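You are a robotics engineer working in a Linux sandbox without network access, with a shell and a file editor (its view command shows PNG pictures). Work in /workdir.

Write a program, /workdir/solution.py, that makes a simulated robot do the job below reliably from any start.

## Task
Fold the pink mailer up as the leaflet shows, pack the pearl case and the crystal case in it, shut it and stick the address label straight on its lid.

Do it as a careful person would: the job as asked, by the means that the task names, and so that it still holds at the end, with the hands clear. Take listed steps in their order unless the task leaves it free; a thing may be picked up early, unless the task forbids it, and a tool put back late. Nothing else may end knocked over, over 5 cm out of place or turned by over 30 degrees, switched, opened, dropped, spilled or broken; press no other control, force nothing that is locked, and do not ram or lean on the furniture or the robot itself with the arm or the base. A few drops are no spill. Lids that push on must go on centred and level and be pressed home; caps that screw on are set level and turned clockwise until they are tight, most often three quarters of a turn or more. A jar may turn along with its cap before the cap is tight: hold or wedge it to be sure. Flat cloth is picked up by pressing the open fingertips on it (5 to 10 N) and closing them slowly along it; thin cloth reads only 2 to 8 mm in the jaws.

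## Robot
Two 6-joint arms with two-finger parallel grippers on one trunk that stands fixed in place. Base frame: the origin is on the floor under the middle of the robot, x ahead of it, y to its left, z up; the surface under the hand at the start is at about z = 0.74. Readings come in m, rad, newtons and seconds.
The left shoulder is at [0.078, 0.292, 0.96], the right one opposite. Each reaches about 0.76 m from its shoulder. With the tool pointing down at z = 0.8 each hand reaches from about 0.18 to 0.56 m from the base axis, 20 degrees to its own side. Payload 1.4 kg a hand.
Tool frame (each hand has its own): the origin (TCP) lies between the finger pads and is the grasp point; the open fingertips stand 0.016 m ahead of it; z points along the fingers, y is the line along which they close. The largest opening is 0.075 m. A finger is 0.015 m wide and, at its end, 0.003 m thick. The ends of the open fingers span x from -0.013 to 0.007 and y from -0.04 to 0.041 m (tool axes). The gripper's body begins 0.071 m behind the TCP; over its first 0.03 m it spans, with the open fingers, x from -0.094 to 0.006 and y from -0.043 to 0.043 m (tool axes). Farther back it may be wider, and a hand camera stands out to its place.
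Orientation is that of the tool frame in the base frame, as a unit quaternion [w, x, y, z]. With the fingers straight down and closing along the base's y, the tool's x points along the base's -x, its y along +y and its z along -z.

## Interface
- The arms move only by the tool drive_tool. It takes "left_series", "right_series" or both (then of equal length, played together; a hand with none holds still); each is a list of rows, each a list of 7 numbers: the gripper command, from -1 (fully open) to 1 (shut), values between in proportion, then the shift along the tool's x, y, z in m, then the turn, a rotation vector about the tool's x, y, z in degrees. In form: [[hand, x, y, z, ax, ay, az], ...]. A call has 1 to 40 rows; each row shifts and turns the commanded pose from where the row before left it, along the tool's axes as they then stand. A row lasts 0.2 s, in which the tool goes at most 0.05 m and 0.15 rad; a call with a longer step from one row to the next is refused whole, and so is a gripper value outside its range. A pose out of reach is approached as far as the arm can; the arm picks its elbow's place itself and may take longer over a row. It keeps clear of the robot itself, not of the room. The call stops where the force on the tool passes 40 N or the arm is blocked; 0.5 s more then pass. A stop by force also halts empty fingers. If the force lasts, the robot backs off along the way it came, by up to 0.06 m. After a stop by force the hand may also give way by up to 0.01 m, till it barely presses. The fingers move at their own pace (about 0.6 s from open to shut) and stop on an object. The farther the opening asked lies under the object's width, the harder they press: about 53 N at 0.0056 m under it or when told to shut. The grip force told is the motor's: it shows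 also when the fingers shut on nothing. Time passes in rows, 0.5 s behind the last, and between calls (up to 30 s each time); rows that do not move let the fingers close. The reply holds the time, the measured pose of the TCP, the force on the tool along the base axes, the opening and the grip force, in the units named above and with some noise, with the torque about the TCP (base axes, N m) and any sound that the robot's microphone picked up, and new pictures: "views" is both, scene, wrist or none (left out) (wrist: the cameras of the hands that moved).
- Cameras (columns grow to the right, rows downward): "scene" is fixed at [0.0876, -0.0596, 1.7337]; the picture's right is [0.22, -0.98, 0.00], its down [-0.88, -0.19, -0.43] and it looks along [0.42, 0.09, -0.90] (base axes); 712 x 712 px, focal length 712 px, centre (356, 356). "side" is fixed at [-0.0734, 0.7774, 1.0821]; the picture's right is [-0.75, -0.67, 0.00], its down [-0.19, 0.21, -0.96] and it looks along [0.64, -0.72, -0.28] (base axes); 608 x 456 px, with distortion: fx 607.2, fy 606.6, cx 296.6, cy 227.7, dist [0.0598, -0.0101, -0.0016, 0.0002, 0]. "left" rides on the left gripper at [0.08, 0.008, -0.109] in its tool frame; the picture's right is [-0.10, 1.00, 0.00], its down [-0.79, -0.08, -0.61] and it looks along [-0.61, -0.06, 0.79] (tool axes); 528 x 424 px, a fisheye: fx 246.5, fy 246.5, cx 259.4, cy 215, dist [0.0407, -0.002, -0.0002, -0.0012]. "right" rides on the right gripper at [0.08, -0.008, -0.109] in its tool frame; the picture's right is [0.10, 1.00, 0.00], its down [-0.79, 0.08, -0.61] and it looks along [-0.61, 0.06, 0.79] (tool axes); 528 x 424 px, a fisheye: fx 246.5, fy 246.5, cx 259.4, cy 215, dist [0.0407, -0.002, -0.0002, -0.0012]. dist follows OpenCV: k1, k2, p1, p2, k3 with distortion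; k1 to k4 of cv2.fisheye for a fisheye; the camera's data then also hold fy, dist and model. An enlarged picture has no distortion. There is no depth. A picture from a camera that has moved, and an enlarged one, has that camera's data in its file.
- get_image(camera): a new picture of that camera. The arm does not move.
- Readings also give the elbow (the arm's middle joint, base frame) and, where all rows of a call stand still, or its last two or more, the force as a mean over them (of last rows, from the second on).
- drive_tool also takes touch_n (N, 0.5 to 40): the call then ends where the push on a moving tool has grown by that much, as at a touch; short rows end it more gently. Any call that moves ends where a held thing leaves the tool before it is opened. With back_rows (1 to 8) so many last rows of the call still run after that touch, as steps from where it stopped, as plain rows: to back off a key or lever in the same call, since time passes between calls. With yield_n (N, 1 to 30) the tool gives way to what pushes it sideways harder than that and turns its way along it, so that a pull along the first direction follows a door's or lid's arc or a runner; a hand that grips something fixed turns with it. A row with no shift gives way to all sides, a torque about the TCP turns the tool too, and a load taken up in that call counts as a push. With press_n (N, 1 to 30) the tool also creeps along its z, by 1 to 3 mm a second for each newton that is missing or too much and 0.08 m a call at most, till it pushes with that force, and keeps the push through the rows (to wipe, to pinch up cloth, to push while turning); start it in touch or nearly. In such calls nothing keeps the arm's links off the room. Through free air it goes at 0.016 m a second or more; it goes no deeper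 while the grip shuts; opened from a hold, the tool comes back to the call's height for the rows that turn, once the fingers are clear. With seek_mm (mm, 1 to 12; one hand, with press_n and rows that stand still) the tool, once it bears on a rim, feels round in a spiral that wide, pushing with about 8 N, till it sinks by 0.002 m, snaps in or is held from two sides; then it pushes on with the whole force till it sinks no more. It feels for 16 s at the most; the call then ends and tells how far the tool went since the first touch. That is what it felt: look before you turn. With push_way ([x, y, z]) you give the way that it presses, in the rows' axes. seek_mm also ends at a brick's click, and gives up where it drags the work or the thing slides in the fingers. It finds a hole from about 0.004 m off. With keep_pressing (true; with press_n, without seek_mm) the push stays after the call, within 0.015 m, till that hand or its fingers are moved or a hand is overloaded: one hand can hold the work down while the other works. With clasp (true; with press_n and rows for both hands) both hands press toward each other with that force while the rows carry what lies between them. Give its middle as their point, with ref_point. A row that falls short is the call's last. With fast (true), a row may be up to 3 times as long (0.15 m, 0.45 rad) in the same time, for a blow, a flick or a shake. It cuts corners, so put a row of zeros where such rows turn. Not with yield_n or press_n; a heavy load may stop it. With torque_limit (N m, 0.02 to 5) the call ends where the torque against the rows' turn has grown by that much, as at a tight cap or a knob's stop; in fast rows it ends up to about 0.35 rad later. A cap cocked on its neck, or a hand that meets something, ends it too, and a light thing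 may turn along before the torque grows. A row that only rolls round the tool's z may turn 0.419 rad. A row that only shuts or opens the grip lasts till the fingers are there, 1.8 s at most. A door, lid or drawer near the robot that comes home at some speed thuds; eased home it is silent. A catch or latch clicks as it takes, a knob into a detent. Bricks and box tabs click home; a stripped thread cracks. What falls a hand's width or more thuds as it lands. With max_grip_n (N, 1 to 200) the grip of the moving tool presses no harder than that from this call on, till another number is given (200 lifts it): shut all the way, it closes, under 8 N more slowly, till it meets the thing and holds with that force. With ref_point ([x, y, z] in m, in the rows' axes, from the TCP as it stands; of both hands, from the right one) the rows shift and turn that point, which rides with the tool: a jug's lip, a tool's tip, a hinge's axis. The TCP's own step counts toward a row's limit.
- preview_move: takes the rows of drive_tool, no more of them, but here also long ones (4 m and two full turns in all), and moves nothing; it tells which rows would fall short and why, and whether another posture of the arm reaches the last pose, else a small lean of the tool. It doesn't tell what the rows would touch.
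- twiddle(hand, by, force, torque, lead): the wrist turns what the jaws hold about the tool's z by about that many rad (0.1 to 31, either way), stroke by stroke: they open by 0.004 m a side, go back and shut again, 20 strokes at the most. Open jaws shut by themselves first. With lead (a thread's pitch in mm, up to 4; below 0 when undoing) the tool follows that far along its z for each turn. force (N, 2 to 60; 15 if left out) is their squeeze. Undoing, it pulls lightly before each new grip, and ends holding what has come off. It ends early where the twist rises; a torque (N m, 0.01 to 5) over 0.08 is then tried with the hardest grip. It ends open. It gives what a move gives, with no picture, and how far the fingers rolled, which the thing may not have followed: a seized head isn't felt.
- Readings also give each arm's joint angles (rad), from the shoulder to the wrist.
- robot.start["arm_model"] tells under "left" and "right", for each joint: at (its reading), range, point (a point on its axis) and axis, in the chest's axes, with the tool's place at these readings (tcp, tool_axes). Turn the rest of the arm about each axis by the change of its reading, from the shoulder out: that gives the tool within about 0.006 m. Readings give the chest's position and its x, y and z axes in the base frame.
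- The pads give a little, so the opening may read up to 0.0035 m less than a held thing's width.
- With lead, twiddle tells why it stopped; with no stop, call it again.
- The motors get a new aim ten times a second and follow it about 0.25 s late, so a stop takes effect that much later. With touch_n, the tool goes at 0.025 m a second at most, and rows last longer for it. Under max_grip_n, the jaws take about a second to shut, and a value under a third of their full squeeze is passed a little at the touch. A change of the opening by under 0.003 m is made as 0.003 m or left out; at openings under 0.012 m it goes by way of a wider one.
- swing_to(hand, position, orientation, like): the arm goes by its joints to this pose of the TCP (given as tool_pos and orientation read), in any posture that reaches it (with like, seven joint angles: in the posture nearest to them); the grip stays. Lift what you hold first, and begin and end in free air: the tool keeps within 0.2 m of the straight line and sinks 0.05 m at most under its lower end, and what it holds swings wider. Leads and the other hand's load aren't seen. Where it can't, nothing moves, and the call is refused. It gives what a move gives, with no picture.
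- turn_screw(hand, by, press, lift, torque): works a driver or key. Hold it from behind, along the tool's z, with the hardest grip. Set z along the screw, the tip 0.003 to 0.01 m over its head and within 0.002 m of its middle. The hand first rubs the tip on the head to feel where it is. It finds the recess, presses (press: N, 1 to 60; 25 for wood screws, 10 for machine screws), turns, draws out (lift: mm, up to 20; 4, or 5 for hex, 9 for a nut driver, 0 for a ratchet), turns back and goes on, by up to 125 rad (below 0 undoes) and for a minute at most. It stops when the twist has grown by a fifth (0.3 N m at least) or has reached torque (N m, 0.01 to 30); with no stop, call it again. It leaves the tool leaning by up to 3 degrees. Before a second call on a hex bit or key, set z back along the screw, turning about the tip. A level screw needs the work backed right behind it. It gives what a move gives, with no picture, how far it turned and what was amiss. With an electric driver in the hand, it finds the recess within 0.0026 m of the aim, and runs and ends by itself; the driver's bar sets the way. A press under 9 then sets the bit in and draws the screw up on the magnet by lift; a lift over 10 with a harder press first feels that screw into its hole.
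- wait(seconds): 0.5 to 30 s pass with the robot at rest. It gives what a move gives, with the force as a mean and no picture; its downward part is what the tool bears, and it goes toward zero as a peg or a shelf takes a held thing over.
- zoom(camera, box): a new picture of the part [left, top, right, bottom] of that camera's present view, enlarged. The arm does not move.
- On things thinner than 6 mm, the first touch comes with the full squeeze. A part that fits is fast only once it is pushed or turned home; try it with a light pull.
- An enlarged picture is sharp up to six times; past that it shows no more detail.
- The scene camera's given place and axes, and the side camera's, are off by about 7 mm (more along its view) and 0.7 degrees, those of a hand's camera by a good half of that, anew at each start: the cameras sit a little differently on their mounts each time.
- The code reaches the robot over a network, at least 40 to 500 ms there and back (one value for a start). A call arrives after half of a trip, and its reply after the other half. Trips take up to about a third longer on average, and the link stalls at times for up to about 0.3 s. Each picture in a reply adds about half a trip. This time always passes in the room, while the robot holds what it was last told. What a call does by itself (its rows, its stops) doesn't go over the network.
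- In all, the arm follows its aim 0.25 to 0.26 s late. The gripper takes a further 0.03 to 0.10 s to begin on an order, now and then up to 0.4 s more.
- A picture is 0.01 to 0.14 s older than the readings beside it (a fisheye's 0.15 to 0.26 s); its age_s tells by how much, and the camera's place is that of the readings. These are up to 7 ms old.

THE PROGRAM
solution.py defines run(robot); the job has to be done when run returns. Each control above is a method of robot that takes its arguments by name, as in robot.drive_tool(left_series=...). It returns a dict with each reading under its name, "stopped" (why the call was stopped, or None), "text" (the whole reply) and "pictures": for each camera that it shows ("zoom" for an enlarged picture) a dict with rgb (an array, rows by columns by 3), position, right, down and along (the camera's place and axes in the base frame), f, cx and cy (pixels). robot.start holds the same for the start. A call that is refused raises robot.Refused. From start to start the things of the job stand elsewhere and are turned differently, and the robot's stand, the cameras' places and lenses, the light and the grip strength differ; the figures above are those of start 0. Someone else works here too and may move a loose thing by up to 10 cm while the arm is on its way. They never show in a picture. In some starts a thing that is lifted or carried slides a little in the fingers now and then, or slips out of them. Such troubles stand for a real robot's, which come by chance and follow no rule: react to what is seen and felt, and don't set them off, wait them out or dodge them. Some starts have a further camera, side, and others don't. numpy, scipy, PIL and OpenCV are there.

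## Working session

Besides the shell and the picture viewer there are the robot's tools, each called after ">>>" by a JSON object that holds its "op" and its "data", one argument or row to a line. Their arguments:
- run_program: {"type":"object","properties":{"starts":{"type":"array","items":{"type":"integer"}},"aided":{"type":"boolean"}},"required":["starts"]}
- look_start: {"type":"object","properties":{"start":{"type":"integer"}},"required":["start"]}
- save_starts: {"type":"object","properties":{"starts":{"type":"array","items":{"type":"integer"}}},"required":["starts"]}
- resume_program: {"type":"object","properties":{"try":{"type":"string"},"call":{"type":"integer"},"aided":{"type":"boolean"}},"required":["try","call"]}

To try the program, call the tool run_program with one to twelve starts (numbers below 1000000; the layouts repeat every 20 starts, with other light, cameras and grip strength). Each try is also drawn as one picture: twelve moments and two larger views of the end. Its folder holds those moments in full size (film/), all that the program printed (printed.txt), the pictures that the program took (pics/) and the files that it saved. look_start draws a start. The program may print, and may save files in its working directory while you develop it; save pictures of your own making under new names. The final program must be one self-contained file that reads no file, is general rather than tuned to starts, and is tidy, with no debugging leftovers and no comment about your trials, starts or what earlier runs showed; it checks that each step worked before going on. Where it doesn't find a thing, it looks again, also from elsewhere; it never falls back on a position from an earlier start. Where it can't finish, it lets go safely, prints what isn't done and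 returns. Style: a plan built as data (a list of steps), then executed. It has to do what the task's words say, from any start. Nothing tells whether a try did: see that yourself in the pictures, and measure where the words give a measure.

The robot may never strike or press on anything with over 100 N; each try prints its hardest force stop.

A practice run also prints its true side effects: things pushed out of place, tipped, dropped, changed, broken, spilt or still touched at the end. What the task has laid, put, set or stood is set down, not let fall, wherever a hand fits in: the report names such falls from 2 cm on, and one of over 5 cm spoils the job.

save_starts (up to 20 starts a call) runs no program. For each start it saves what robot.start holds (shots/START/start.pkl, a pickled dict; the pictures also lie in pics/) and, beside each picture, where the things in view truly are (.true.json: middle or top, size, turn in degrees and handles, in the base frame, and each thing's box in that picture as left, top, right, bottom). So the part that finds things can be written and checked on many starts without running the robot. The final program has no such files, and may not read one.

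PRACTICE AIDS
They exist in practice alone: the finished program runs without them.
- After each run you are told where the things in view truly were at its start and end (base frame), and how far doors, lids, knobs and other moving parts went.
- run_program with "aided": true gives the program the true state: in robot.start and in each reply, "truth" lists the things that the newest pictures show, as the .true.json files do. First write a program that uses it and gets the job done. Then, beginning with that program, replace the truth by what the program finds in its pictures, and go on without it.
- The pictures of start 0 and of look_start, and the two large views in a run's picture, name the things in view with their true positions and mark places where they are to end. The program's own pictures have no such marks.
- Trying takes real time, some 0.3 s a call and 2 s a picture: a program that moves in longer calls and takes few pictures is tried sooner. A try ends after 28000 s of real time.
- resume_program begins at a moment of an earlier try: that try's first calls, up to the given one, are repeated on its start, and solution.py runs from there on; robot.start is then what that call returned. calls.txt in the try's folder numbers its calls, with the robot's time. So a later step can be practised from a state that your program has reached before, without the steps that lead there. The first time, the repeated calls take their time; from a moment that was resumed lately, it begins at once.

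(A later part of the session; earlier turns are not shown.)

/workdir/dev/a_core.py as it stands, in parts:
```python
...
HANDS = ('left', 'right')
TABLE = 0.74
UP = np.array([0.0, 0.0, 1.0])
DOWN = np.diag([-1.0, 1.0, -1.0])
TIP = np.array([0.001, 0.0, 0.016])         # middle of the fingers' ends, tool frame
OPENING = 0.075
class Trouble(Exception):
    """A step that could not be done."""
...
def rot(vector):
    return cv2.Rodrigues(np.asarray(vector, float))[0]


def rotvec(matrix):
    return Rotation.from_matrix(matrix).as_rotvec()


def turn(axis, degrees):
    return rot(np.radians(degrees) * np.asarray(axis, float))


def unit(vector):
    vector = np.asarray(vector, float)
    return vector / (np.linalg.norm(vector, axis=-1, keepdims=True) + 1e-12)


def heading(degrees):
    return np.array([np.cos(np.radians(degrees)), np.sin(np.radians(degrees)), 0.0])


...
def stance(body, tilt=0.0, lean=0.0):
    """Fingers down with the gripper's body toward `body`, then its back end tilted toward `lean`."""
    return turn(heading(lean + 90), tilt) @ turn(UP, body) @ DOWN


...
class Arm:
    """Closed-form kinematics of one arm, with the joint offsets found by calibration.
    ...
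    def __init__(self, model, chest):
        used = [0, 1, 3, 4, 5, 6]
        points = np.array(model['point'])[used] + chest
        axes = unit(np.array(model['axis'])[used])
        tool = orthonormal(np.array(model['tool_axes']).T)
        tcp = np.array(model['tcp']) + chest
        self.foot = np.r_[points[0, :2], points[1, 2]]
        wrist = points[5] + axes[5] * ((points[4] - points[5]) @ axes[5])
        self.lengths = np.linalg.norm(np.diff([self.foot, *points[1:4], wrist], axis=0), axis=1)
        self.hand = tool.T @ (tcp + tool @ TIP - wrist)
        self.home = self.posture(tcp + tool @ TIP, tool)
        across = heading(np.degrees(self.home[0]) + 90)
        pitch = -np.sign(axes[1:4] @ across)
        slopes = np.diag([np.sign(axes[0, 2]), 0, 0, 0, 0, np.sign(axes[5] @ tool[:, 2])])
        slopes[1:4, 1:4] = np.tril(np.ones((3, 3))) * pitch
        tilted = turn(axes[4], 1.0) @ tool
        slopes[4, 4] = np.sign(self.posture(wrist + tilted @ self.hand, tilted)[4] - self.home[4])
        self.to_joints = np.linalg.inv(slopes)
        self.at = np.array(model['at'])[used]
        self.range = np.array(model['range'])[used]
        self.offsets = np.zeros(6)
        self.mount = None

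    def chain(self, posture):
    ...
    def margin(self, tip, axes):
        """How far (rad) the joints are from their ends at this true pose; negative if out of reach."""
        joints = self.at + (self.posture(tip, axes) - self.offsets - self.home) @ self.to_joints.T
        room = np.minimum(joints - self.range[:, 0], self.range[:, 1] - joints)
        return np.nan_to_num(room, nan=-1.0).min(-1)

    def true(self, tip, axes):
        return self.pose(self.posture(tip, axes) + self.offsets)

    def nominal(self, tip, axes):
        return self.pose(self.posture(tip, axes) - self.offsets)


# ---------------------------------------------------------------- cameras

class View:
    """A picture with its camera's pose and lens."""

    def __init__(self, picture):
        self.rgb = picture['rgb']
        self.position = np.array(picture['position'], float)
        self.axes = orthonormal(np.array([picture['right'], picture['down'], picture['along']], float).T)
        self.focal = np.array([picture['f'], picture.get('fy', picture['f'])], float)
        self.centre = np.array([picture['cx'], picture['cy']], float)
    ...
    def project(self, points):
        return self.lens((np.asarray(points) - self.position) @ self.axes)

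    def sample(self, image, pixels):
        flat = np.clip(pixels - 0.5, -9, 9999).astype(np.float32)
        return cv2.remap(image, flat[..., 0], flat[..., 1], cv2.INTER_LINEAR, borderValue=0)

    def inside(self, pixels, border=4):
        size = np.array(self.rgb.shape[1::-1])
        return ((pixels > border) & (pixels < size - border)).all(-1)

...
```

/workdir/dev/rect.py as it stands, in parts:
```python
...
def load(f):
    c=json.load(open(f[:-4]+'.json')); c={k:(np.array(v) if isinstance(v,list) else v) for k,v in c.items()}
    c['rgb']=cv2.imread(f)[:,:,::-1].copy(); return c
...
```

View /workdir/view/m.png

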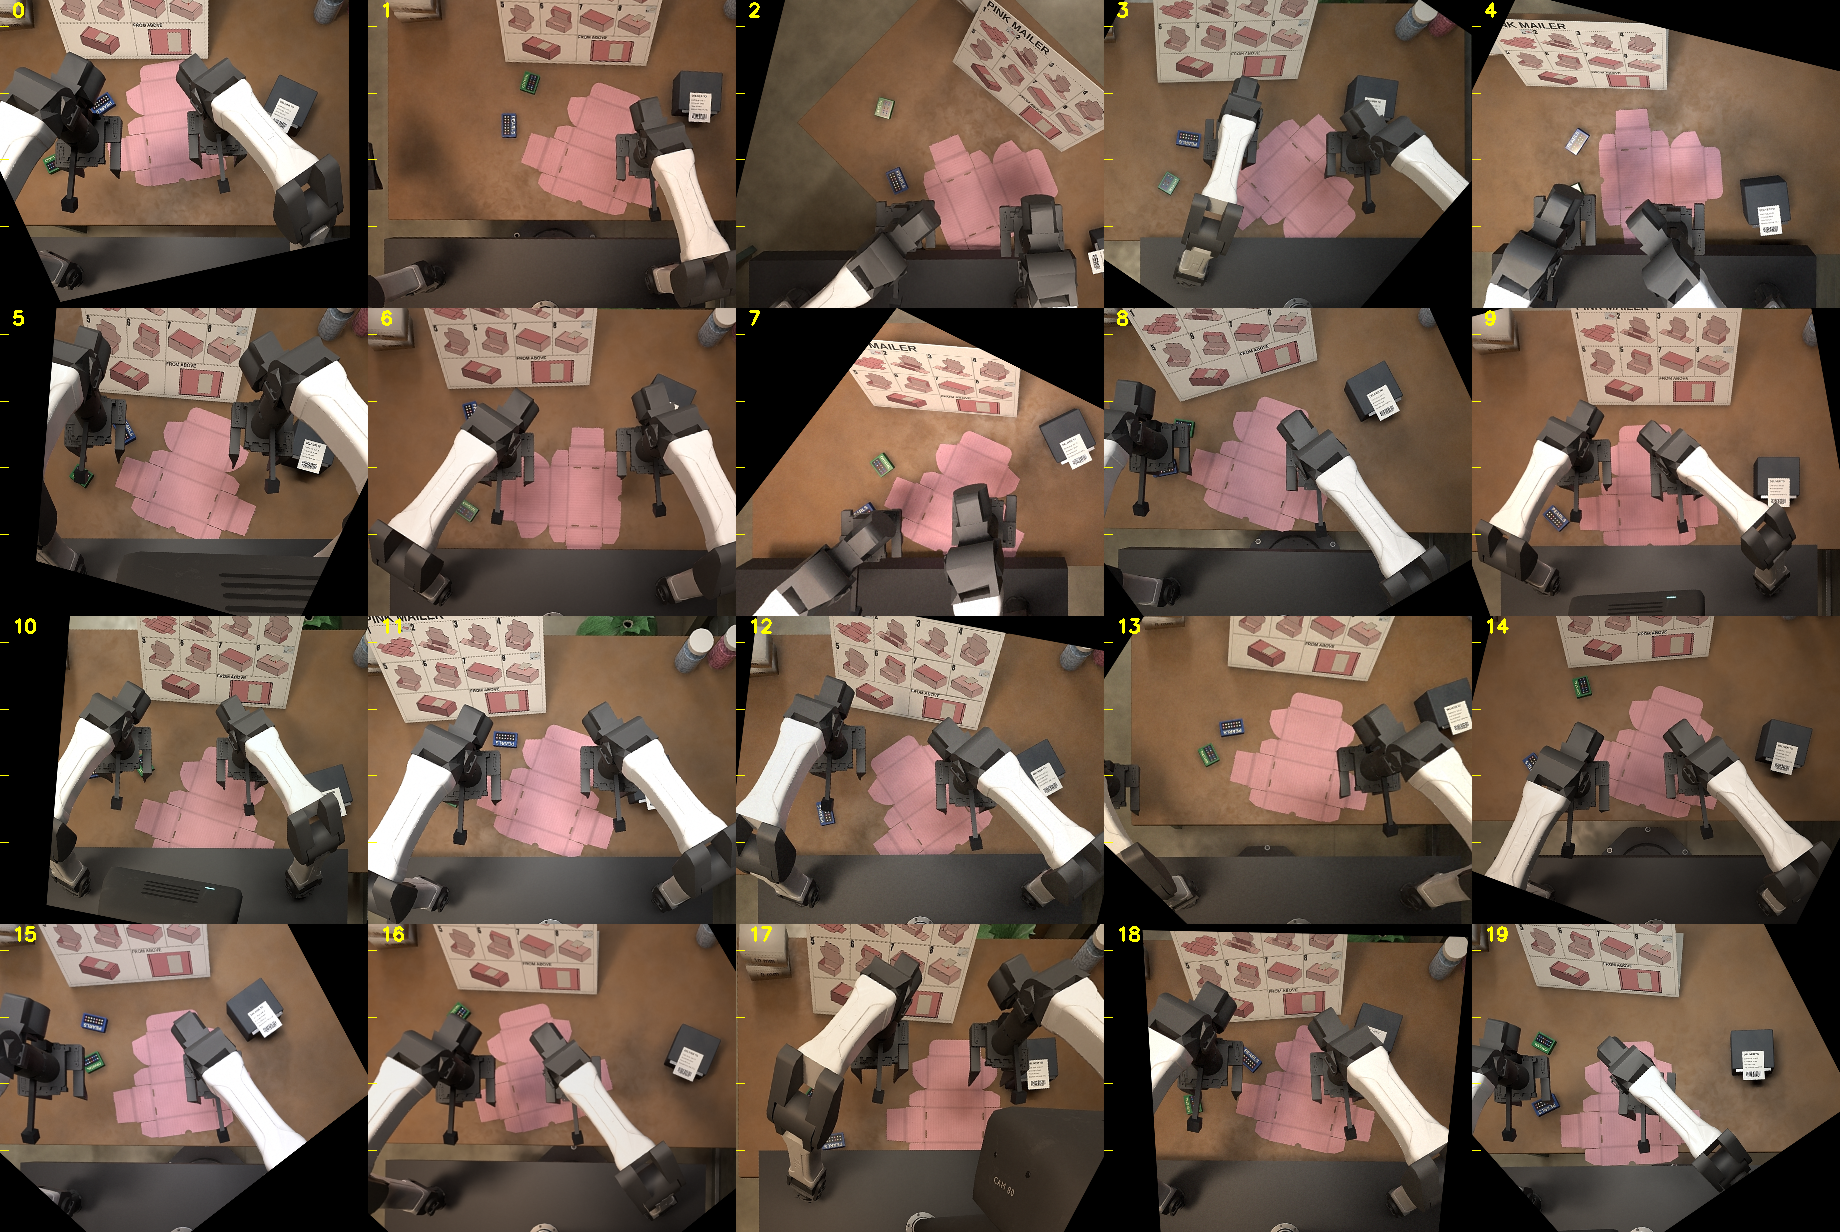

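```bash
cd /workdir/dev; cat > b_rig.py <<'E'


# ---------------------------------------------------------------- moving the arms

class Rig:
    """Moves the fingertips through true poses and keeps track of the commands."""

    def __init__(self, robot):
        self.robot = robot
        self.reading = {}
        self.note(robot.start)
        chest = np.array([0.0, 0.0, robot.start['chest position'][2]])
        self.arms = {h: Arm(robot.start['arm_model'][h], chest) for h in HANDS}
        self.command = {h: self.read(h) for h in HANDS}
        self.gap = {h: self.reading[h + '_finger_gap'] for h in HANDS}
        self.cameras = list(robot.start['pictures'])

    def note(self, reply):
        self.reading.update({k: v for k, v in reply.items() if k != 'pictures'})
        return reply

    def read(self, hand):
        w, x, y, z = self.reading[hand + '_orientation']
        axes = Rotation.from_quat([x, y, z, w]).as_matrix()
        return np.array(self.reading[hand + '_tool_pos']) + axes @ TIP, axes

    def where(self, hand):
        return self.arms[hand].true(*self.read(hand))

    def aim(self, hand):
        return self.arms[hand].true(*self.command[hand])

    def force(self, hand):
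        return np.array(self.reading[hand + '_ft_force'])

    def sweep(self, frames, step, swing):
        """One pose and opening a row for each hand that the frames name."""
        hands = [h for h in HANDS if any(h in frame for frame in frames)]
        now = {h: (*self.aim(h), self.gap[h]) for h in hands}
        tracks = {h: [] for h in hands}
        for frame in frames:
            legs = {}
            for h in hands:
                goal = tuple(frame.get(h, ())) + (None,) * 3
                goal = tuple(old if new is None else new for old, new in zip(now[h], goal))
                legs[h] = (np.asarray(goal[0], float) - now[h][0], rotvec(goal[1] @ now[h][1].T), goal)
            count = max([frame.get('rows', 1)] + [
                int(np.ceil(max(np.linalg.norm(shift) / frame.get('step', step), np.linalg.norm(spin) / swing) - 1e-6))
                for shift, spin, _ in legs.values()])
            for h, (shift, spin, goal) in legs.items():
                tracks[h] += [(now[h][0] + shift * i / count, rot(spin * i / count) @ now[h][1], goal[2])
                              for i in range(1, count + 1)]
                now[h] = tracks[h][-1]
        return tracks

    def play(self, frames, step=0.03, swing=0.12, rest=0, **options):
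        """Run key frames, each {hand: (tip, axes, opening)}; what is None or left out stays as it is."""
        tracks = self.sweep(list(frames) + ([{'rows': rest}] if rest else []), step, swing)
        for h, track in tracks.items():
            if self.arms[h].margin(np.array([t[0] for t in track]), np.array([t[1] for t in track])).min() < 0.004:
                raise Trouble(f'a pose lies out of the {h} arm\'s reach')
        for first in range(0, len(next(iter(tracks.values()))), 40):
            series = {h + '_series': self.rows(h, track[first:first + 40]) for h, track in tracks.items()}
            reply = self.note(self.robot.drive_tool(**series, **options))
            short = 'approached as far as' in reply['text']
            for h in tracks:
                if reply['stopped'] or h + ' hand out of reach' in reply['text']:
                    self.command[h] = self.read(h)
            if reply['stopped'] or short:
                return reply['stopped'] or 'fell short'
        return None

    def rows(self, hand, track):
        rows = []
        for tip, axes, gap in track:
            tip, axes = self.arms[hand].nominal(tip, axes)
            old_tip, old_axes = self.command[hand]
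            shift = old_axes.T @ (tip - axes @ TIP - old_tip + old_axes @ TIP)
            grip = np.clip(1 - 2 * gap / OPENING, -1, 1)
            rows.append([float(v) for v in (grip, *shift, *np.degrees(rotvec(old_axes.T @ axes)))])
            self.command[hand], self.gap[hand] = (tip, axes), gap
        return rows

    def picture(self, camera):
        return View(self.robot.get_image(camera=camera)['pictures'][camera])

    def enlarge(self, camera, pixel, half):
        box = [int(round(v)) for v in (*(pixel - half), *(pixel + half))]
        return View(self.robot.zoom(camera=camera, box=box)['pictures']['zoom'])
E
cat > c_flat.py <<'E'


# ---------------------------------------------------------------- the flat blank in pictures

def mirrored(half):
    return np.array(half + [(-x, y) for x, y in half[::-1] if x]) / 1000


EAR = [(89.4, 54.7), (133, 54.7), (137, 58.7), (137, 88.8), (112.3, 103), (89.4, 104.7)]
WING = [(82.4, 108), (90, 109.5), (98, 113.5), (104.5, 119), (115, 131), (127.7, 151), (127.7, 185.3), (82.4, 201)]
TUCK = [(77.5, 207), (77.5, 233), (75.5, 241.5), (70.5, 249), (63.5, 253.3), (55.5, 254.7)]
NOTCH = [(0, -95.3), (5.5, -96.8), (9.5, -100.8), (11, -106.3)]
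OUTLINE = mirrored(
    NOTCH + [(89.4, -106.3)] + [(x, -y) for x, y in EAR[:0:-1]]
    + [(92, -54.7), (92, -53), (146.7, -53), (146.7, -49.7), (204.7, -46.6), (204.7, -37.5), (207, -36),
       (207, 36), (204.7, 37.5), (204.7, 46.6), (146.7, 49.7), (146.7, 53), (92, 53), (92, 54.7)]
    + EAR[1:] + [(89.4, 106.3), (82.4, 106.3)] + WING + [(82.4, 207)] + TUCK)
SLOTS = [np.array([(x + a, y + b) for a, b in ((-2.1, -11), (-2.1, 11), (2.1, 11), (2.1, -11))]) / 1000
         for x in (-86.3, 86.3) for y in (-27.3, 27.3)]
CARD = 0.0016


def edge_points(polygons, step=0.004):
    """Points along the edges of level polygons, and the edges' directions."""
    points, directions = [], []
    for polygon in polygons:
        for a, b in zip(polygon, np.roll(polygon, -1, 0)):
            length = np.linalg.norm(b - a)
            if length > 0.007:
                along = np.arange(0.002, length - 0.0015, step)
                along += (length - along[-1] - along[0]) / 2
                points += list(a + along[:, None] * (b - a) / length)
                directions += [(b - a) / length] * len(along)
    return np.c_[points, np.zeros(len(points))], np.c_[directions, np.zeros(len(points))]


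def blank_edges():
    points, directions = edge_points([OUTLINE] + SLOTS)
    x, y = np.abs(points[:, 0]), np.abs(points[:, 1])
    clear = (x < 0.206) & ~((np.abs(y - 0.054) < 0.0015) & (x < 0.137))
    return points[clear] + CARD * UP, directions[clear]


def placed(pose):
    """Origin and axes of something that lies on the table at (x, y, turn in degrees)."""
    return np.array([pose[0], pose[1], TABLE]), turn(UP, pose[2])


def pinkness(rgb):
    """1 on the mailer's card and 0 elsewhere, whatever the light."""
    smooth = cv2.GaussianBlur(rgb.astype(np.float32), (0, 0), 0.7)
    red, green, blue = np.moveaxis(smooth, -1, 0)
    tint = (red + blue - 2 * green) / (red + green + blue + 120)
    card = tint[(red > 110) & (tint > 0.05)]
    level = 0.5 * np.median(card) if card.size > 100 else 0.05
    return np.clip(tint / level - 0.5, 0, 1) * np.clip((red - 55) / 40, 0, 1), smooth


def find_blank(view):
    """The pose of the flat blank that best covers the pink in the picture, and the share that is seen."""
    pixel = 0.005
    plan, grid = view.plan((0.35, 0.0), 0.55, pixel, TABLE)
    pink, smooth = pinkness(plan)
    wood = (smooth[..., 0] > 1.2 * smooth[..., 1]) & (smooth[..., 2] < 0.85 * smooth[..., 1])
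    score = (pink - 0.15 - wood * (1 - pink)).astype(np.float32)
    best = (-np.inf,)
    for angle in range(-180, 180, 3):
        shape = np.zeros((111, 111), np.float32)
        corners = OUTLINE @ turn(UP, angle)[:2, :2].T / pixel + 55
        cv2.fillPoly(shape, [np.round(corners[:, ::-1] * 16).astype(np.int32)], 1.0, cv2.LINE_8, 4)
        _, top, _, (column, row) = cv2.minMaxLoc(cv2.matchTemplate(score, shape, cv2.TM_CCORR))
        best = max(best, (top / shape.sum(), *grid[row + 55, column + 55, :2], angle))
    return np.array(best[1:]), best[0]


def fit_to_blank(view, pose, reaches=(30, 20, 12, 8, 5, 3, 3, 2)):
    """Shift and turn the view's camera till the flat blank's edges fit. Returns how many edge points do."""
    origin, axes = placed(pose)
    points, directions = blank_edges()
    points, directions = origin + points @ axes.T, directions @ axes.T
    pink, smooth = pinkness(view.rgb)
    light = 0.4 * smooth[..., 0] + 0.6 * smooth[..., 2]
    dark = (smooth[..., 0] < 60).astype(np.float32)
    pivot = view.position + view.axes[:, 2] * (view.position[2] - TABLE) * 0.8
    for reach in reaches:
        pixels = view.project(points)
        tangent = unit(view.project(points + 0.001 * directions) - pixels)
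        normal = np.c_[-tangent[:, 1], tangent[:, 0]]
        stride = max(0.25, reach / 20)
        k = int(round(max(1.0, reach / 8) / stride))
        offsets = np.arange(-int(reach / stride) - 2 * k, int(reach / stride) + 2 * k + 1) * stride
        lines = pixels[:, None] + offsets[:, None] * normal[:, None]
        p, b, d = (view.sample(image, lines) for image in (pink, light, dark))
        offsets = offsets[2 * k:-2 * k]
        step = (p[:, :-4 * k] + p[:, k:-3 * k] - p[:, 3 * k:-k] - p[:, 4 * k:]) / 2
        if reach <= 5:
            merit = (b[:, k:-3 * k] - b[:, 3 * k:-k]) / (b[:, :-4 * k] + 20) * (step > 0.25) / 0.08
        else:
            merit = step * (1 - np.maximum(d[:, 4 * k:], d[:, 3 * k:-k])) * (1 - 0.3 * np.abs(offsets) / reach) / 0.4
        miss, good = peaks(merit, offsets)
        good &= view.inside(pixels) & ((points - view.position) @ view.axes[:, 2] > 0.02)
        if good.sum() < 15:
            return 0
        slopes = []
        for nudge in np.eye(6) * 1e-4:
            moved = (points[good] - pivot - nudge[:3]) @ rot(nudge[3:]) + pivot
            slopes.append(((view.project(moved) - pixels[good]) * normal[good]).sum(1) / 1e-4)
        prior = np.diag([2500.0] * 3 + [100.0] * 3) * (10 if reach > 8 else 1)
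        change, left = robust_step(np.array(slopes).T, miss[good], max(0.35, reach / 6), prior)
        view.position = pivot + rot(change[3:]) @ (view.position - pivot) + change[:3]
        view.axes = rot(change[3:]) @ view.axes
        pivot = pivot + change[:3]
    return int((np.abs(left) < 0.7).sum())


def peaks(merit, offsets):
    """Where each row of merits is highest, and whether that is a true peak above 1."""
    top = merit.argmax(1)
    inner = np.clip(top, 1, merit.shape[1] - 2)
    a, b, c = (merit[np.arange(len(top)), inner + i] for i in (-1, 0, 1))
    fine = np.clip(0.5 * (a - c) / (a - 2 * b + c - 1e-9), -1, 1)
    return offsets[inner] + fine * (offsets[1] - offsets[0]), (b > 1) & (top == inner)


def robust_step(slopes, miss, scale, prior, pull=0.0):
    change = np.zeros(slopes.shape[1])
    for widen in (3, 3, 2, 1, 1, 1, 1):
        weight = 1 / (1 + ((miss - slopes @ change) / (scale * widen)) ** 2) ** 2 / scale ** 2
        change = np.linalg.solve(slopes.T @ (slopes * weight[:, None]) + prior, slopes.T @ (weight * miss) + pull)
    return change, miss - slopes @ change
E
cat > t_find.py <<'E'
exec(open('a_core.py').read()+open('c_flat.py').read())
import pickle,json,time
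for s in range(20):
    S=pickle.load(open(f'/workdir/shots/{s}/start.pkl','rb')); T=[t for t in json.load(open(f'/workdir/shots/{s}/pics/000_scene.true.json'))['things'] if t['name']=='pink mailer']
    v=View(S['pictures']['scene']); t=time.time(); p,sc=find_blank(v); p0=v.position.copy(); n=fit_to_blank(v,p,(8,5,3,2))
    print(s,np.round(p,3),round(sc,2),T and (T[0]['centre'][:2],T[0]['yaw']),n,round(time.time()-t,2))
E
python3 t_find.py
cat > e4.py <<'E'

def run(robot):
    rig=Rig(robot)
    rig.play([dict(left=([0.25,0.42,0.96],DOWN),right=([0.25,-0.42,0.96],DOWN))])
    pose,sc=find_blank(rig.picture('scene'))
    for h,sg in (('left',1),('right',-1)):
        rig.play([{h:([0.33,pose[1],0.84],stance(0))}],rest=3)
        v=rig.picture(h)
        for gap in (0.075,0):
            rig.play([{h:(None,None,gap)}],rest=5); p,R=rig.read(h)
            for y in ((-1,1) if gap else (0,)):
                rig.enlarge(h,v.project(p+R@[0.005,y*0.0385,-0.003]),22)
        rig.play([{h:([0.25,sg*0.42,0.96],DOWN)}])
E
./mk a_core.py b_rig.py c_flat.py e4.py
```

```text
0 [ 4.45e-01  2.00e-02 -8.10e+01] 0.48 ([0.447, 0.032], -81.0) 199 0.2
1 [ 3.70e-01 -1.10e-01 -1.11e+02] 0.68 ([0.361, -0.129], -109.0) 229 0.19
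2 [ 2.70e-01 -1.55e-01 -1.56e+02] 0.66 ([0.278, -0.149], -158.0) 192 0.19
3 [3.65e-01 2.50e-02 1.35e+02] 0.71 ([0.367, 0.02], 134.0) 209 0.19
4 [ 3.50e-01  6.00e-02 -1.77e+02] 0.7 ([0.337, 0.062], -176.0) 259 0.19
5 [ 3.20e-01 -5.00e-03 -1.11e+02] 0.82 ([0.309, 0.01], -111.0) 311 0.18
6 [ 0.315 -0.1   -3.   ] 0.74 ([0.317, -0.095], -2.0) 198 0.19
7 [ 2.50e-01 -1.00e-01 -1.14e+02] 0.49 ([0.25, -0.116], -114.0) 212 0.19
8 [ 3.50e-01  9.50e-02 -1.08e+02] 0.67 ([0.341, 0.09], -108.0) 252 0.18
9 [ 2.7e-01  2.5e-02 -8.7e+01] 0.56 ([0.276, 0.035], -88.0) 167 0.19
10 [ 2.25e-01 -6.00e-02 -1.08e+02] 0.52 ([0.218, -0.041], -108.0) 192 0.19
11 [ 2.95e-01  1.50e-02 -1.08e+02] 0.73 ([0.295, 0.009], -109.0) 272 0.19
12 [  0.28   -0.055 -54.   ] 0.56 ([0.276, -0.058], -56.0) 186 0.19
13 [ 3.90e-01 -3.50e-02 -1.02e+02] 0.76 ([0.392, -0.028], -103.0) 275 0.18
14 [ 4.10e-01  5.00e-03 -1.08e+02] 0.51 ([0.403, 0.001], -108.0) 242 0.18
15 [ 3.6e-01  5.0e-03 -8.1e+01] 0.49 ([0.354, 0.019], -81.0) 222 0.19
16 [ 3.85e-01  2.50e-02 -7.50e+01] 0.48 ([0.376, 0.03], -75.0) 216 0.18
17 [  0.28   -0.105 -90.   ] 0.51 ([0.264, -0.122], -91.0) 189 0.18
18 [ 3.15e-01 -5.50e-02 -1.02e+02] 0.53 ([0.31, -0.054], -102.0) 252 0.18
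19 [ 2.7e-01  7.5e-02 -8.7e+01] 0.44 ([0.282, 0.052], -88.0) 263 0.19
built
```

>>> {"op": "run_program", "data": {
  "starts": [14]
}}

```text
start 14: the program ran to its end; ended at 29 s after 18 calls; force stops 0; side effects: none; picture: runs/008_start14/film.png
truly, at the start (base frame, m): pink mailer middle [0.403, 0.001, 0.741], turned -108.0 degrees; pearl case middle [0.424, 0.353, 0.748], turned 36.0 degrees; pink mailer inside top [0.407, -0.001, 0.742], turned -108.0 degrees; crystal case middle [0.66, 0.213, 0.748], turned 15.0 degrees; address label middle [0.436, -0.363, 0.815], turned -103.0 degrees; pink mailer right front ear middle [0.294, -0.081, 0.741], turned to -0.0 degrees (shut 90.0, open 0.0); pink mailer right outer wall middle [0.365, -0.113, 0.741], turned to -0.0 degrees (shut 90.0, open 0.0); pink mailer right wall top middle [0.356, -0.141, 0.741], turned to 0.0 degrees (shut 90.0, open 0.0); pink mailer right inner wall middle [0.347, -0.17, 0.741], turned to 0.0 degrees (shut 90.0, open 0.0); pink mailer front wall middle [0.328, 0.025, 0.741], turned to 0.0 degrees (shut 90.0, open 0.0); pink mailer right back ear middle [0.442, -0.13, 0.741], turned to 0.0 degrees (shut 90.0, open 0.0); pink mailer back wall middle [0.479, -0.025, 0.741], turned to -0.0 degrees (shut 90.0, open 0.0); pink mailer left front ear middle [0.364, 0.131, 0.741], turned to -0.0 degrees (shut 90.0, open 0.0); pink mailer right lid wing middle [0.522, -0.146, 0.741], turned to 0.0 degrees (shut 90.0, open 0.0); pink mailer left outer wall middle [0.441, 0.114, 0.741], turned to -0.0 degrees (shut 90.0, open 0.0); pink mailer lid middle [0.553, -0.049, 0.741], turned to -0.0 degrees (shut 90.0, open 0.0)
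truly, at the end (base frame, m): pink mailer middle [0.403, 0.001, 0.741], turned -108.0 degrees; pearl case middle [0.424, 0.353, 0.748], turned 36.0 degrees; pink mailer inside top [0.407, -0.001, 0.742], turned -108.0 degrees; crystal case middle [0.66, 0.213, 0.748], turned 15.0 degrees; address label middle [0.436, -0.363, 0.815], turned -103.0 degrees; label feeder middle [0.478, -0.373, 0.777], turned -103.0 degrees; pink mailer right inner wall middle [0.347, -0.17, 0.741], turned to 0.0 degrees (shut 90.0, open 0.0); pink mailer right wall top middle [0.356, -0.141, 0.741], turned to 0.0 degrees (shut 90.0, open 0.0); pink mailer left front ear middle [0.364, 0.131, 0.741], turned to -0.0 degrees (shut 90.0, open 0.0); pink mailer left inner wall middle [0.459, 0.171, 0.741], turned to 0.0 degrees (shut 90.0, open 0.0); pink mailer right outer wall middle [0.365, -0.113, 0.741], turned to -0.0 degrees (shut 90.0, open 0.0); pink mailer left wall top middle [0.45, 0.142, 0.741], turned to 0.0 degrees (shut 90.0, open 0.0); pink mailer right front ear middle [0.294, -0.081, 0.741], turned to -0.0 degrees (shut 90.0, open 0.0); pink mailer right back ear middle [0.442, -0.13, 0.741], turned to 0.0 degrees (shut 90.0, open 0.0); pink mailer left outer wall middle [0.441, 0.114, 0.741], turned to -0.0 degrees (shut 90.0, open 0.0)
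truly, parts that move: pink mailer right front ear turns from 90 (shut) to 0 (open) degrees: -0 at the start, -0 to -0 on the way, -0 at the end; pink mailer right outer wall turns from 90 (shut) to 0 (open) degrees: -0 at the start, -0 to -0 on the way, -0 at the end; pink mailer right wall top turns from 90 (shut) to 0 (open) degrees: 0 at the start, 0 to 0 on the way, 0 at the end; pink mailer right inner wall turns from 90 (shut) to 0 (open) degrees: 0 at the start, 0 to 0 on the way, 0 at the end; pink mailer front wall turns from 90 (shut) to 0 (open) degrees: 0 at the start, 0 to 0 on the way, 0 at the end; pink mailer right back ear turns from 90 (shut) to 0 (open) degrees: 0 at the start, 0 to 0 on the way, 0 at the end; pink mailer back wall turns from 90 (shut) to 0 (open) degrees: -0 at the start, -0 to -0 on the way, -0 at the end; pink mailer left front ear turns from 90 (shut) to 0 (open) degrees: -0 at the start, -0 to -0 on the way, -0 at the end
```

```bash
cd /workdir; dev/mont - 6 280 zoom; cat $(ls -d runs/*|tail -1)/pics/*zoom.json | head -c 500
```

```text
/workdir/runs/008_start14 6
{"position": [0.2494, 0.0124, 0.964], "right": [0.0983, 0.9952, -0.0055], "down": [0.7857, -0.0742, 0.6142], "along": [0.6107, -0.0647, -0.7892], "f": 1969.7, "cx": 796.3, "cy": 439.6, "age_s": 0.214}{"position": [0.2494, 0.0124, 0.964], "right": [0.0983, 0.9952, -0.0055], "down": [0.7857, -0.0742, 0.6142], "along": [0.6107, -0.0647, -0.7892], "f": 1969.7, "cx": -272.7, "cy": 531.3, "age_s": 0.233}{"position": [0.2493, 0.0129, 0.9634], "right": [0.0951, 0.9955, 0.0016], "down": [0.7894, -0.0763,
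```

View /workdir/view/m.png

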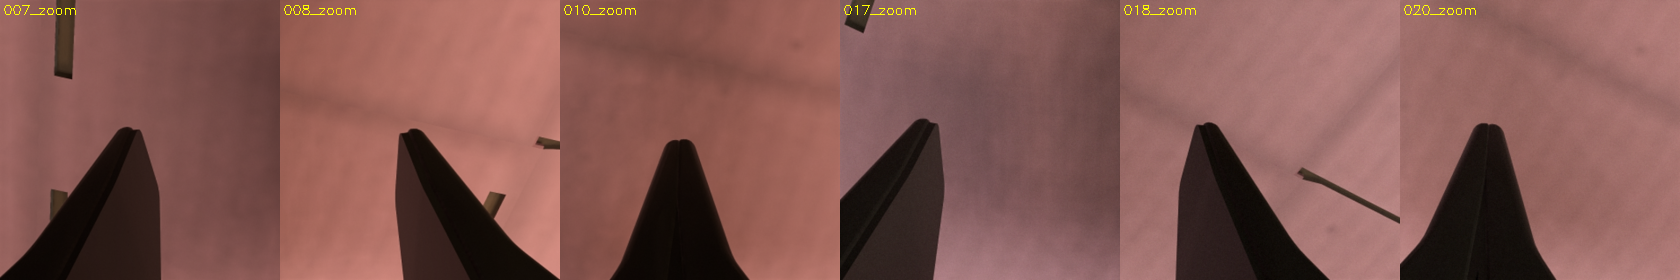

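```bash
cd /workdir/dev; cat > d_cal.py <<'E'


# ---------------------------------------------------------------- calibration on the blank

SIGN = {'left': 1, 'right': -1}
NAIL = np.array([0.0045, 0.0013, -0.0003])  # the fingertip's corner that a hand camera sees, from TIP
SURVEY = [  # ahead, toward the hand's own side, height, body, tilt, lean
    (0.00, 0.08, 0.10, 0, 0, 0), (0.04, 0.00, 0.09, 45, 25, 90), (0.06, -0.10, 0.09, 10, 30, 150),
    (-0.05, -0.08, 0.10, -50, 20, 60), (0.07, 0.03, 0.09, -80, 30, 180), (0.08, 0.10, 0.12, -20, 25, -120),
    (-0.04, 0.10, 0.09, 40, 20, -20)]


def park(hand):
    return np.array([0.27, SIGN[hand] * 0.43, 0.96]), DOWN


def nail_pixel(view):
    """Where the dark finger that enters an enlarged picture from below ends."""
    red = cv2.GaussianBlur(view.rgb[..., 0], (0, 0), 1.5)
    height, width = red.shape
    ground = np.median(red[:height // 4])
    finger = np.percentile(red[-height // 8:], 10)
    _, labels = cv2.connectedComponents((red < (ground + finger) / 2).astype(np.uint8))
    found = np.bincount(labels[-1], minlength=2)[1:]
    if not found.any() or ground < 1.5 * finger + 10:
        return None
    rows, columns = np.nonzero(labels == found.argmax() + 1)
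    top = rows.min()
    end = columns[rows == top + int(view.focal[0] * 0.005)]
    if top < 5 or not 0.008 < (np.ptp(end) + 1) / view.focal[0] < 0.045:
        return None
    return np.array([end.mean() + 0.5, top])


def sight_nails(rig, hand, view):
    """Rays from the hand's camera to the corners of its fingertips: (point in the tool frame, ray)."""
    tip, axes = rig.read(hand)
    gap = rig.reading[hand + '_finger_gap']
    rays = []
    for side in ((-1, 1) if gap > 0.01 else (0,)):
        corner = NAIL * [1, side, 1] + [0, side * gap / 2, 0]
        close = rig.enlarge(hand, view.project(tip + axes @ (corner - [0, 0, 0.002])), 24)
        pixel = nail_pixel(close)
        if pixel is not None:
            rays.append((corner, unit(np.r_[(pixel - close.centre) / close.focal, 1])))
    return rays


def sight_blank(rig, hand, pose):
    """The arm's posture as read, and its camera's pose in the blank's frame as seen."""
    view = rig.picture(hand)
    arm = rig.arms[hand]
    posture = arm.posture(*arm.tool_under(view))
    arm.correct(view)
    if fit_to_blank(view, pose) < 70:
        return None
    origin, axes = placed(pose)
    return hand, posture, axes.T @ (view.position - origin), axes.T @ view.axes


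def solve_calibration(rig, sights, nails, pose):
    """Fit joint offsets, camera mounts and the blank's pose to the sights. Returns the pose and each misfit."""
    def unpack(x):
        for i, hand in enumerate(HANDS):
            arm, own = rig.arms[hand], x[12 * i:12 * i + 12]
            arm.offsets = own[:6]
            arm.mount = (arm.stated[0] + own[6:9], rot(own[9:]) @ arm.stated[1])
        return pose + x[24:] * [1, 1, 57.3]

    def misfit(x):
        origin, axes = placed(unpack(x))
        errors = []
        for hand, posture, position, camera in sights:
            arm = rig.arms[hand]
            tip, tool = arm.pose(posture + arm.offsets)
            seen = axes @ camera @ arm.mount[1].T
            errors += [(origin + axes @ position - seen @ arm.mount[0] - tip) / 0.0008, rotvec(seen @ tool.T) / 0.003]
        for hand in HANDS:
            position, camera = rig.arms[hand].mount
            errors += [(unit((corner - position) @ camera) - ray) / 0.001 for corner, ray in nails[hand]]
        spread = np.r_[np.tile([0.03, 0.03, 0.03, 0.06, 0.05, 0.08] + [0.005] * 3 + [0.005] * 3, 2), 0.02, 0.02, 0.03]
        return np.concatenate(errors + [x / spread])

    fit = least_squares(misfit, np.zeros(27), loss='soft_l1', f_scale=1.5, x_scale=0.01)
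    return unpack(fit.x), np.linalg.norm(fit.fun[:6 * len(sights)].reshape(-1, 6)[:, :3], axis=1) * 0.0008


def calibrate(job):
    """Show the blank to both hand cameras from several postures and learn how far the readings are off."""
    rig = job.rig
    rig.play([{h: (*park(h), OPENING) for h in HANDS}], step=0.04)
    for _ in range(3):
        pose, share = find_blank(rig.picture('scene'))
        if share < 0.3:
            continue
        middle = np.clip(pose[:2] + 0.05 * heading(pose[2] + 90)[:2], [0.33, -0.05], [0.38, 0.05])
        sights, nails = [], {h: [] for h in HANDS}
        for hand in HANDS:
            side = SIGN[hand]
            for i, (ahead, aside, height, body, tilt, lean) in enumerate(SURVEY):
                tip = np.array([middle[0] + ahead, middle[1] + side * aside, TABLE + height])
                rig.play([{hand: (tip, stance(side * body, tilt, side * lean), OPENING * (i != 1))}], step=0.04, rest=3)
                sights.append(sight_blank(rig, hand, pose))
                if len(nails[hand]) < 5:
                    nails[hand] += sight_nails(rig, hand, rig.picture(hand))
            rig.play([{hand: park(hand)}], step=0.04)
        sights = [sight for sight in sights if sight]
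        if min(sum(sight[0] == h for sight in sights) for h in HANDS) < 5:
            continue
        job.pose, misfit = solve_calibration(rig, sights, nails, pose)
        job.sights, job.nails = sights, nails
        log('calibration', job.pose, np.round(misfit * 1000, 1), [len(nails[h]) for h in HANDS],
            [(np.degrees(a.offsets).round(1), ((a.mount[0] - a.stated[0]) * 1000).round(1)) for a in rig.arms.values()])
        if np.sort(misfit)[-2] < 0.003 and all(fix_camera(job, name) or name != 'scene' for name in job.fixed):
            return
    raise Trouble('the flat mailer was not found')


def fix_camera(job, name):
    """Find a fixed camera's true pose from where it shows the blank."""
    view = job.rig.picture(name)
    if name == 'scene':
        view = job.rig.enlarge(name, view.project(placed(job.pose)[0] + 0.07 * heading(job.pose[2] + 90)),
                               0.25 * view.focal[0] / np.linalg.norm(view.position - placed(job.pose)[0]))
    stated = view.position
    count = fit_to_blank(view, job.pose, (45, 30, 20, 12, 8, 5, 3, 3, 2))
    log('camera', name, count, view.position - stated)
    job.fixed[name] = (view.position, view.axes) if count > 90 and np.linalg.norm(view.position - stated) < 0.06 else None
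    return job.fixed[name] is not None
E
python3 - <<'E'
s=open('/workdir/dev/a_core.py').read()
s=s.replace("""        self.mount = None
""","""        self.stated = self.mount = None     # the hand camera's place and axes in the tool frame: as given, as found
""")
s=s.replace("""        return self.pose(self.posture(tip, axes) - self.offsets)
""","""        return self.pose(self.posture(tip, axes) - self.offsets)

    def tool_under(self, view):
        \"\"\"The fingertip pose that was read when this hand's camera took the view.\"\"\"
        axes = view.axes @ self.stated[1].T
        return view.position - axes @ self.stated[0], axes

    def correct(self, view):
        \"\"\"Put this hand's view where the camera truly was.\"\"\"
        tip, axes = self.true(*self.tool_under(view))
        view.position, view.axes = tip + axes @ self.mount[0], axes @ self.mount[1]
        return view
""")
open('/workdir/dev/a_core.py','w').write(s)
s=open('/workdir/dev/b_rig.py').read()
s=s.replace("""        self.cameras = list(robot.start['pictures'])
""","""        for h, arm in self.arms.items():
            view, (tip, axes) = View(robot.start['pictures'][h]), self.read(h)
            arm.stated = arm.mount = (axes.T @ (view.position - tip), axes.T @ view.axes)
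""")
open('/workdir/dev/b_rig.py','w').write(s)
E
cat > y_dev.py <<'E'

# ================================================================ dev harness
import pickle, os, traceback, sys, base64, zlib
np.set_printoptions(precision=4,suppress=True,linewidth=220)
_LOG=[None]; _P=[None]
def log(*a):
    if _LOG[0] is None: _LOG[0]=open('log.txt','a')
    print(f'[{_P[0].n if _P[0] else 0}]',*a,file=_LOG[0],flush=True)
class Proxy:
    def __init__(s,r,n=0): s.r=r; s.n=n; s.start=r.start; s.Refused=r.Refused; s.T={}; s.last=r.start; s.eat(r.start)
    def eat(s,rep):
        s.T={t['name'].replace('pink mailer ',''):t for t in rep.get('truth',[])}; s.last=rep
    def __getattr__(s,k):
        f=getattr(s.r,k)
        def g(**kw):
            s.n+=1; rep=f(**kw); s.eat(rep)
            extra=[l for l in rep['text'].split('\n') if l and not l.startswith(('left_','right_','time','chest','left joints','right joints'))]
            if k=='drive_tool' and (extra or rep['stopped']): log('  !!',extra,rep['stopped'])
            return rep
        return g
def short(n): return ''.join(w[0] for w in n.split())
def truth(tag=''):
    T=_P[0].T; m=T.get('pink mailer')
    log('   T',tag,m and (m['centre'],m['yaw'],m['tilt']),' '.join(f"{short(n)}={t['now']:.0f}" for n,t in sorted(T.items()) if 'now' in t and abs(t['now'])>0.5))
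def state(job,hand,tag=''):
    o,a=placed(job.pose); p,R=job.rig.where(hand); c,_=job.rig.aim(hand)
    log('   S',tag,hand,'at',np.round(a.T@(p-o)*1000,1),'aim',np.round(a.T@(c-o)*1000,1),'F',np.round(a.T@job.rig.force(hand),1),'gap',job.rig.reading[hand+'_finger_gap'])
def peek(job,point=(0,0,30),half=0.13,cam='side'):
    o,a=placed(job.pose); P=o+a@np.array(point)/1000; v=job.dev_cams[cam]
    return job.rig.enlarge(cam,v.project(P),half*v.focal[0]/np.linalg.norm(P-v.position))
def dump(job,i):
    r=job.rig.robot; job.rig.robot=None
    pickle.dump((job.__dict__|{'rig':job.rig.__dict__|{'arms':{h:a.__dict__ for h,a in job.rig.arms.items()}},'dev_cams':{k:v.__dict__|{'rgb':v.rgb[:1,:1]} for k,v in job.dev_cams.items()}},i,r.n),open(f'ck_{i:02d}.pkl','wb')); job.rig.robot=r
def make(cls,d): o=cls.__new__(cls); o.__dict__.update(d); return o
def run(robot):
    first=0
    if RESUME:
        d,first,n=pickle.loads(zlib.decompress(base64.b64decode(RESUME))); _P[0]=robot=Proxy(robot,n)
        job=make(Job,d); job.rig=make(Rig,d['rig']); job.rig.arms={h:make(Arm,a) for h,a in d['rig']['arms'].items()}; job.rig.robot=robot
        job.dev_cams={k:make(View,v) for k,v in d['dev_cams'].items()}
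    else:
        _P[0]=robot=Proxy(robot); job=Job(robot); job.dev_cams={k:View(p) for k,p in robot.start['pictures'].items()}
    try:
        for i,(name,fn,*args) in enumerate(PLAN):
            if i<first: continue
            if i>=STOP: break
            log('=== step',i,name); fn(job,*args); truth('end'); dump(job,i+1)
    except Exception:
        log(traceback.format_exc()); print(traceback.format_exc()[-400:])
E
cat > bld <<'E'
#!/usr/bin/env python3
"""bld [-r RUN STEP] [-s STOP] extra.py ... : build dev solution from parts ([a-x]_*.py) + extras; prints the resume call"""
import sys,glob,os,pickle,base64,zlib,py_compile,re
os.chdir('/workdir/dev'); a=sys.argv[1:]; res='None'; stop=99
while a and a[0] in('-r','-s'):
    if a[0]=='-r':
        run=glob.glob('/workdir/runs/'+a[1]+'*')[0]; raw=open(f'{run}/ck_{int(a[2]):02d}.pkl','rb').read(); res=repr(base64.b64encode(zlib.compress(raw)).decode())
        print('resume: try',os.path.basename(run),'call',pickle.loads(raw)[2]); a=a[3:]
    else: stop=int(a[1]); a=a[2:]
parts=[f for f in sorted(glob.glob('[a-s]_*.py'))]
src=''.join(open(f).read() for f in parts+['y_dev.py']+a)+f'\nSTOP={stop}\nRESUME={res}\n'
compile(src,'solution.py','exec'); open('/workdir/solution.py','w').write(src); print('built',len(src))
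E
cat > lg <<'E'
#!/bin/bash
# lg [RUN] : print log of newest (or named) run
d=$( [ -n "$1" ] && ls -d /workdir/runs/$1* | head -1 || ls -dt /workdir/runs/* | head -1); echo $d; cut -c1-${W:-230} $d/log.txt
E
chmod +x bld lg
cat > p_job.py <<'E'


# ---------------------------------------------------------------- the job

class Job:
    """What is known about the robot and the things."""

    def __init__(self, robot):
        self.rig = Rig(robot)
        self.fixed = {name: None for name in robot.start['pictures'] if name not in HANDS}
        self.pose = None

    def at(self, x, y, z=0.0):
        """A point given in mm in the mailer's frame."""
        origin, axes = placed(self.pose)
        return origin + axes @ np.array([x, y, z]) / 1000

    def stance(self, body, tilt=0.0, lean=0.0):
        """A stance whose directions are counted from the mailer's y, toward its left."""
        return stance(self.pose[2] + 90 + body, tilt, self.pose[2] + 90 + lean)
E
cat > x1.py <<'E'
def touches(job):
    rig=job.rig
    for h in HANDS:
        s=SIGN[h]
        for body,tilt,lean in ((0,0,0),(0,20,180),(0,40,180),(0,20,0),(0,25,90),(0,50,90),(0,25,-90)):
            R=job.stance(s*body,tilt,s*lean); P=(-s*30,10)
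            try: rig.play([{h:(job.at(*P,60),None,0)},{h:(None,R)},{h:(job.at(*P,8),)}],rest=2)
            except Trouble: log('unreach',h,body,tilt,lean); continue
            for z in np.arange(6,-8,-1.5):
                rig.play([{h:(job.at(*P,z),)}],rest=2); F=rig.force(h)[2]
                if F>2.5: break
            v=rig.arms[h].correct(rig.picture(h)); n=fit_to_blank(v,job.pose,(8,5,3,2)); A=rig.arms[h]; tool=v.axes@A.mount[1].T; tip=v.position-tool@A.mount[0]
            log(h,body,tilt,lean,'F',F,'read z',round((rig.where(h)[0][2]-TABLE-CARD)*1000,2),'seen z',round((tip[2]-TABLE-CARD)*1000,2),'dxy',np.round((tip-rig.where(h)[0])[:2]*1000,1),n,'down in tool',np.round(-tool[2],3))
        rig.play([{h:(job.at(*P,90),)},{h:park(h)}])
PLAN=[('cal',calibrate),('touch',touches)]
E
./bld x1.py
```

```text
built 30471
```

>>> {"op": "run_program", "data": {
  "starts": [15],
  "aided": true
}}

```text
start 15: the program ran to its end; ended at 61 s after 48 calls; force stops 0; side effects: none; picture: runs/009_start15/film.png
truly, at the start (base frame, m): pink mailer middle [0.354, 0.019, 0.741], turned -81.0 degrees; pearl case middle [0.572, 0.284, 0.748], turned 77.0 degrees; pink mailer inside top [0.358, 0.019, 0.742], turned -81.0 degrees; crystal case middle [0.456, 0.288, 0.748], turned 117.0 degrees; address label middle [0.562, -0.215, 0.815], turned -54.0 degrees; pink mailer right front ear middle [0.294, -0.104, 0.741], turned to -0.0 degrees (shut 90.0, open 0.0); pink mailer right outer wall middle [0.372, -0.1, 0.741], turned to -0.0 degrees (shut 90.0, open 0.0); pink mailer right wall top middle [0.377, -0.129, 0.741], turned to 0.0 degrees (shut 90.0, open 0.0); pink mailer right inner wall middle [0.382, -0.158, 0.741], turned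 to 0.0 degrees (shut 90.0, open 0.0); pink mailer front wall middle [0.276, 0.006, 0.741], turned to 0.0 degrees (shut 90.0, open 0.0); pink mailer right back ear middle [0.448, -0.08, 0.741], turned to 0.0 degrees (shut 90.0, open 0.0); pink mailer back wall middle [0.433, 0.031, 0.741], turned to -0.0 degrees (shut 90.0, open 0.0); pink mailer left inner wall middle [0.327, 0.196, 0.741], turned to 0.0 degrees (shut 90.0, open 0.0); pink mailer left wall top middle [0.331, 0.166, 0.741], turned to 0.0 degrees (shut 90.0, open 0.0); pink mailer left outer wall middle [0.336, 0.137, 0.741], turned to -0.0 degrees (shut 90.0, open 0.0); pink mailer right lid wing middle [0.527, -0.058, 0.741], turned to 0.0 degrees (shut 90.0, open 0.0)
truly, at the end (base frame, m): pink mailer middle [0.354, 0.019, 0.741], turned -81.0 degrees; pearl case middle [0.572, 0.284, 0.748], turned 77.0 degrees; pink mailer inside top [0.358, 0.019, 0.742], turned -81.0 degrees; crystal case middle [0.456, 0.288, 0.748], turned 117.0 degrees; address label middle [0.562, -0.215, 0.815], turned -54.0 degrees; pink mailer right back ear middle [0.448, -0.08, 0.741], turned to 0.0 degrees (shut 90.0, open 0.0); pink mailer right lid wing middle [0.527, -0.058, 0.741], turned to 0.0 degrees (shut 90.0, open 0.0); pink mailer right outer wall middle [0.372, -0.1, 0.741], turned to -0.0 degrees (shut 90.0, open 0.0); pink mailer right wall top middle [0.377, -0.129, 0.741], turned to 0.0 degrees (shut 90.0, open 0.0); pink mailer right inner wall middle [0.382, -0.158, 0.741], turned to 0.0 degrees (shut 90.0, open 0.0); pink mailer back wall middle [0.433, 0.031, 0.741], turned to -0.0 degrees (shut 90.0, open 0.0); pink mailer lid middle [0.51, 0.043, 0.741], turned to -0.0 degrees (shut 90.0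, open 0.0); label feeder middle [0.596, -0.189, 0.777], turned -54.0 degrees; pink mailer right front ear middle [0.294, -0.104, 0.741], turned to -0.0 degrees (shut 90.0, open 0.0); pink mailer tuck flap middle [0.584, 0.054, 0.741], turned to -0.0 degrees (shut 90.0, open 0.0); pink mailer front wall middle [0.276, 0.006, 0.741], turned to 0.0 degrees (shut 90.0, open 0.0)
truly, parts that move: pink mailer right front ear turns from 90 (shut) to 0 (open) degrees: -0 at the start, -0 to -0 on the way, -0 at the end; pink mailer right outer wall turns from 90 (shut) to 0 (open) degrees: -0 at the start, -0 to -0 on the way, -0 at the end; pink mailer right wall top turns from 90 (shut) to 0 (open) degrees: 0 at the start, 0 to 0 on the way, 0 at the end; pink mailer right inner wall turns from 90 (shut) to 0 (open) degrees: 0 at the start, 0 to 0 on the way, 0 at the end; pink mailer front wall turns from 90 (shut) to 0 (open) degrees: 0 at the start, 0 to 0 on the way, 0 at the end; pink mailer right back ear turns from 90 (shut) to 0 (open) degrees: 0 at the start, 0 to 0 on the way, 0 at the end; pink mailer back wall turns from 90 (shut) to 0 (open) degrees: -0 at the start, -0 to -0 on the way, -0 at the end; pink mailer left inner wall turns from 90 (shut) to 0 (open) degrees: 0 at the start, 0 to 0 on the way, 0 at the end
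 519, in calibrate
    rig.play([{hand: (tip, stance(side * body, tilt, side * lean), OPENING * (i != 1))}], step=0.04, rest=3)
    ~~~~~~~~^^^^^^^^^^^^^^^^^^^^^^^^^^^^^^^^^^^^^^^^^^^^^^^^^^^^^^^^^^^^^^^^^^^^^^^^^^^^^^^^^^^^^^^^^^^^^^^^
  File "solution.py", line 259, in play
    raise Trouble(f'a pose lies out of the {h} arm\'s reach')
<run_path>.Trouble: a pose lies out of the right arm's reach
```

```bash
cd /workdir; W=400 dev/lg
```

```text
/workdir/runs/009_start15
[0] === step 0 cal
[48] Traceback (most recent call last):
  File "solution.py", line 613, in run
    log('=== step',i,name); fn(job,*args); truth('end'); dump(job,i+1)
                            ~~^^^^^^^^^^^
  File "solution.py", line 519, in calibrate
    rig.play([{hand: (tip, stance(side * body, tilt, side * lean), OPENING * (i != 1))}], step=0.04, rest=3)
    ~~~~~~~~^^^^^^^^^^^^^^^^^^^^^^^^^^^^^^^^^^^^^^^^^^^^^^^^^^^^^^^^^^^^^^^^^^^^^^^^^^^^^^^^^^^^^^^^^^^^^^^^
  File "solution.py", line 259, in play
    raise Trouble(f'a pose lies out of the {h} arm\'s reach')
<run_path>.Trouble: a pose lies out of the right arm's reach
```

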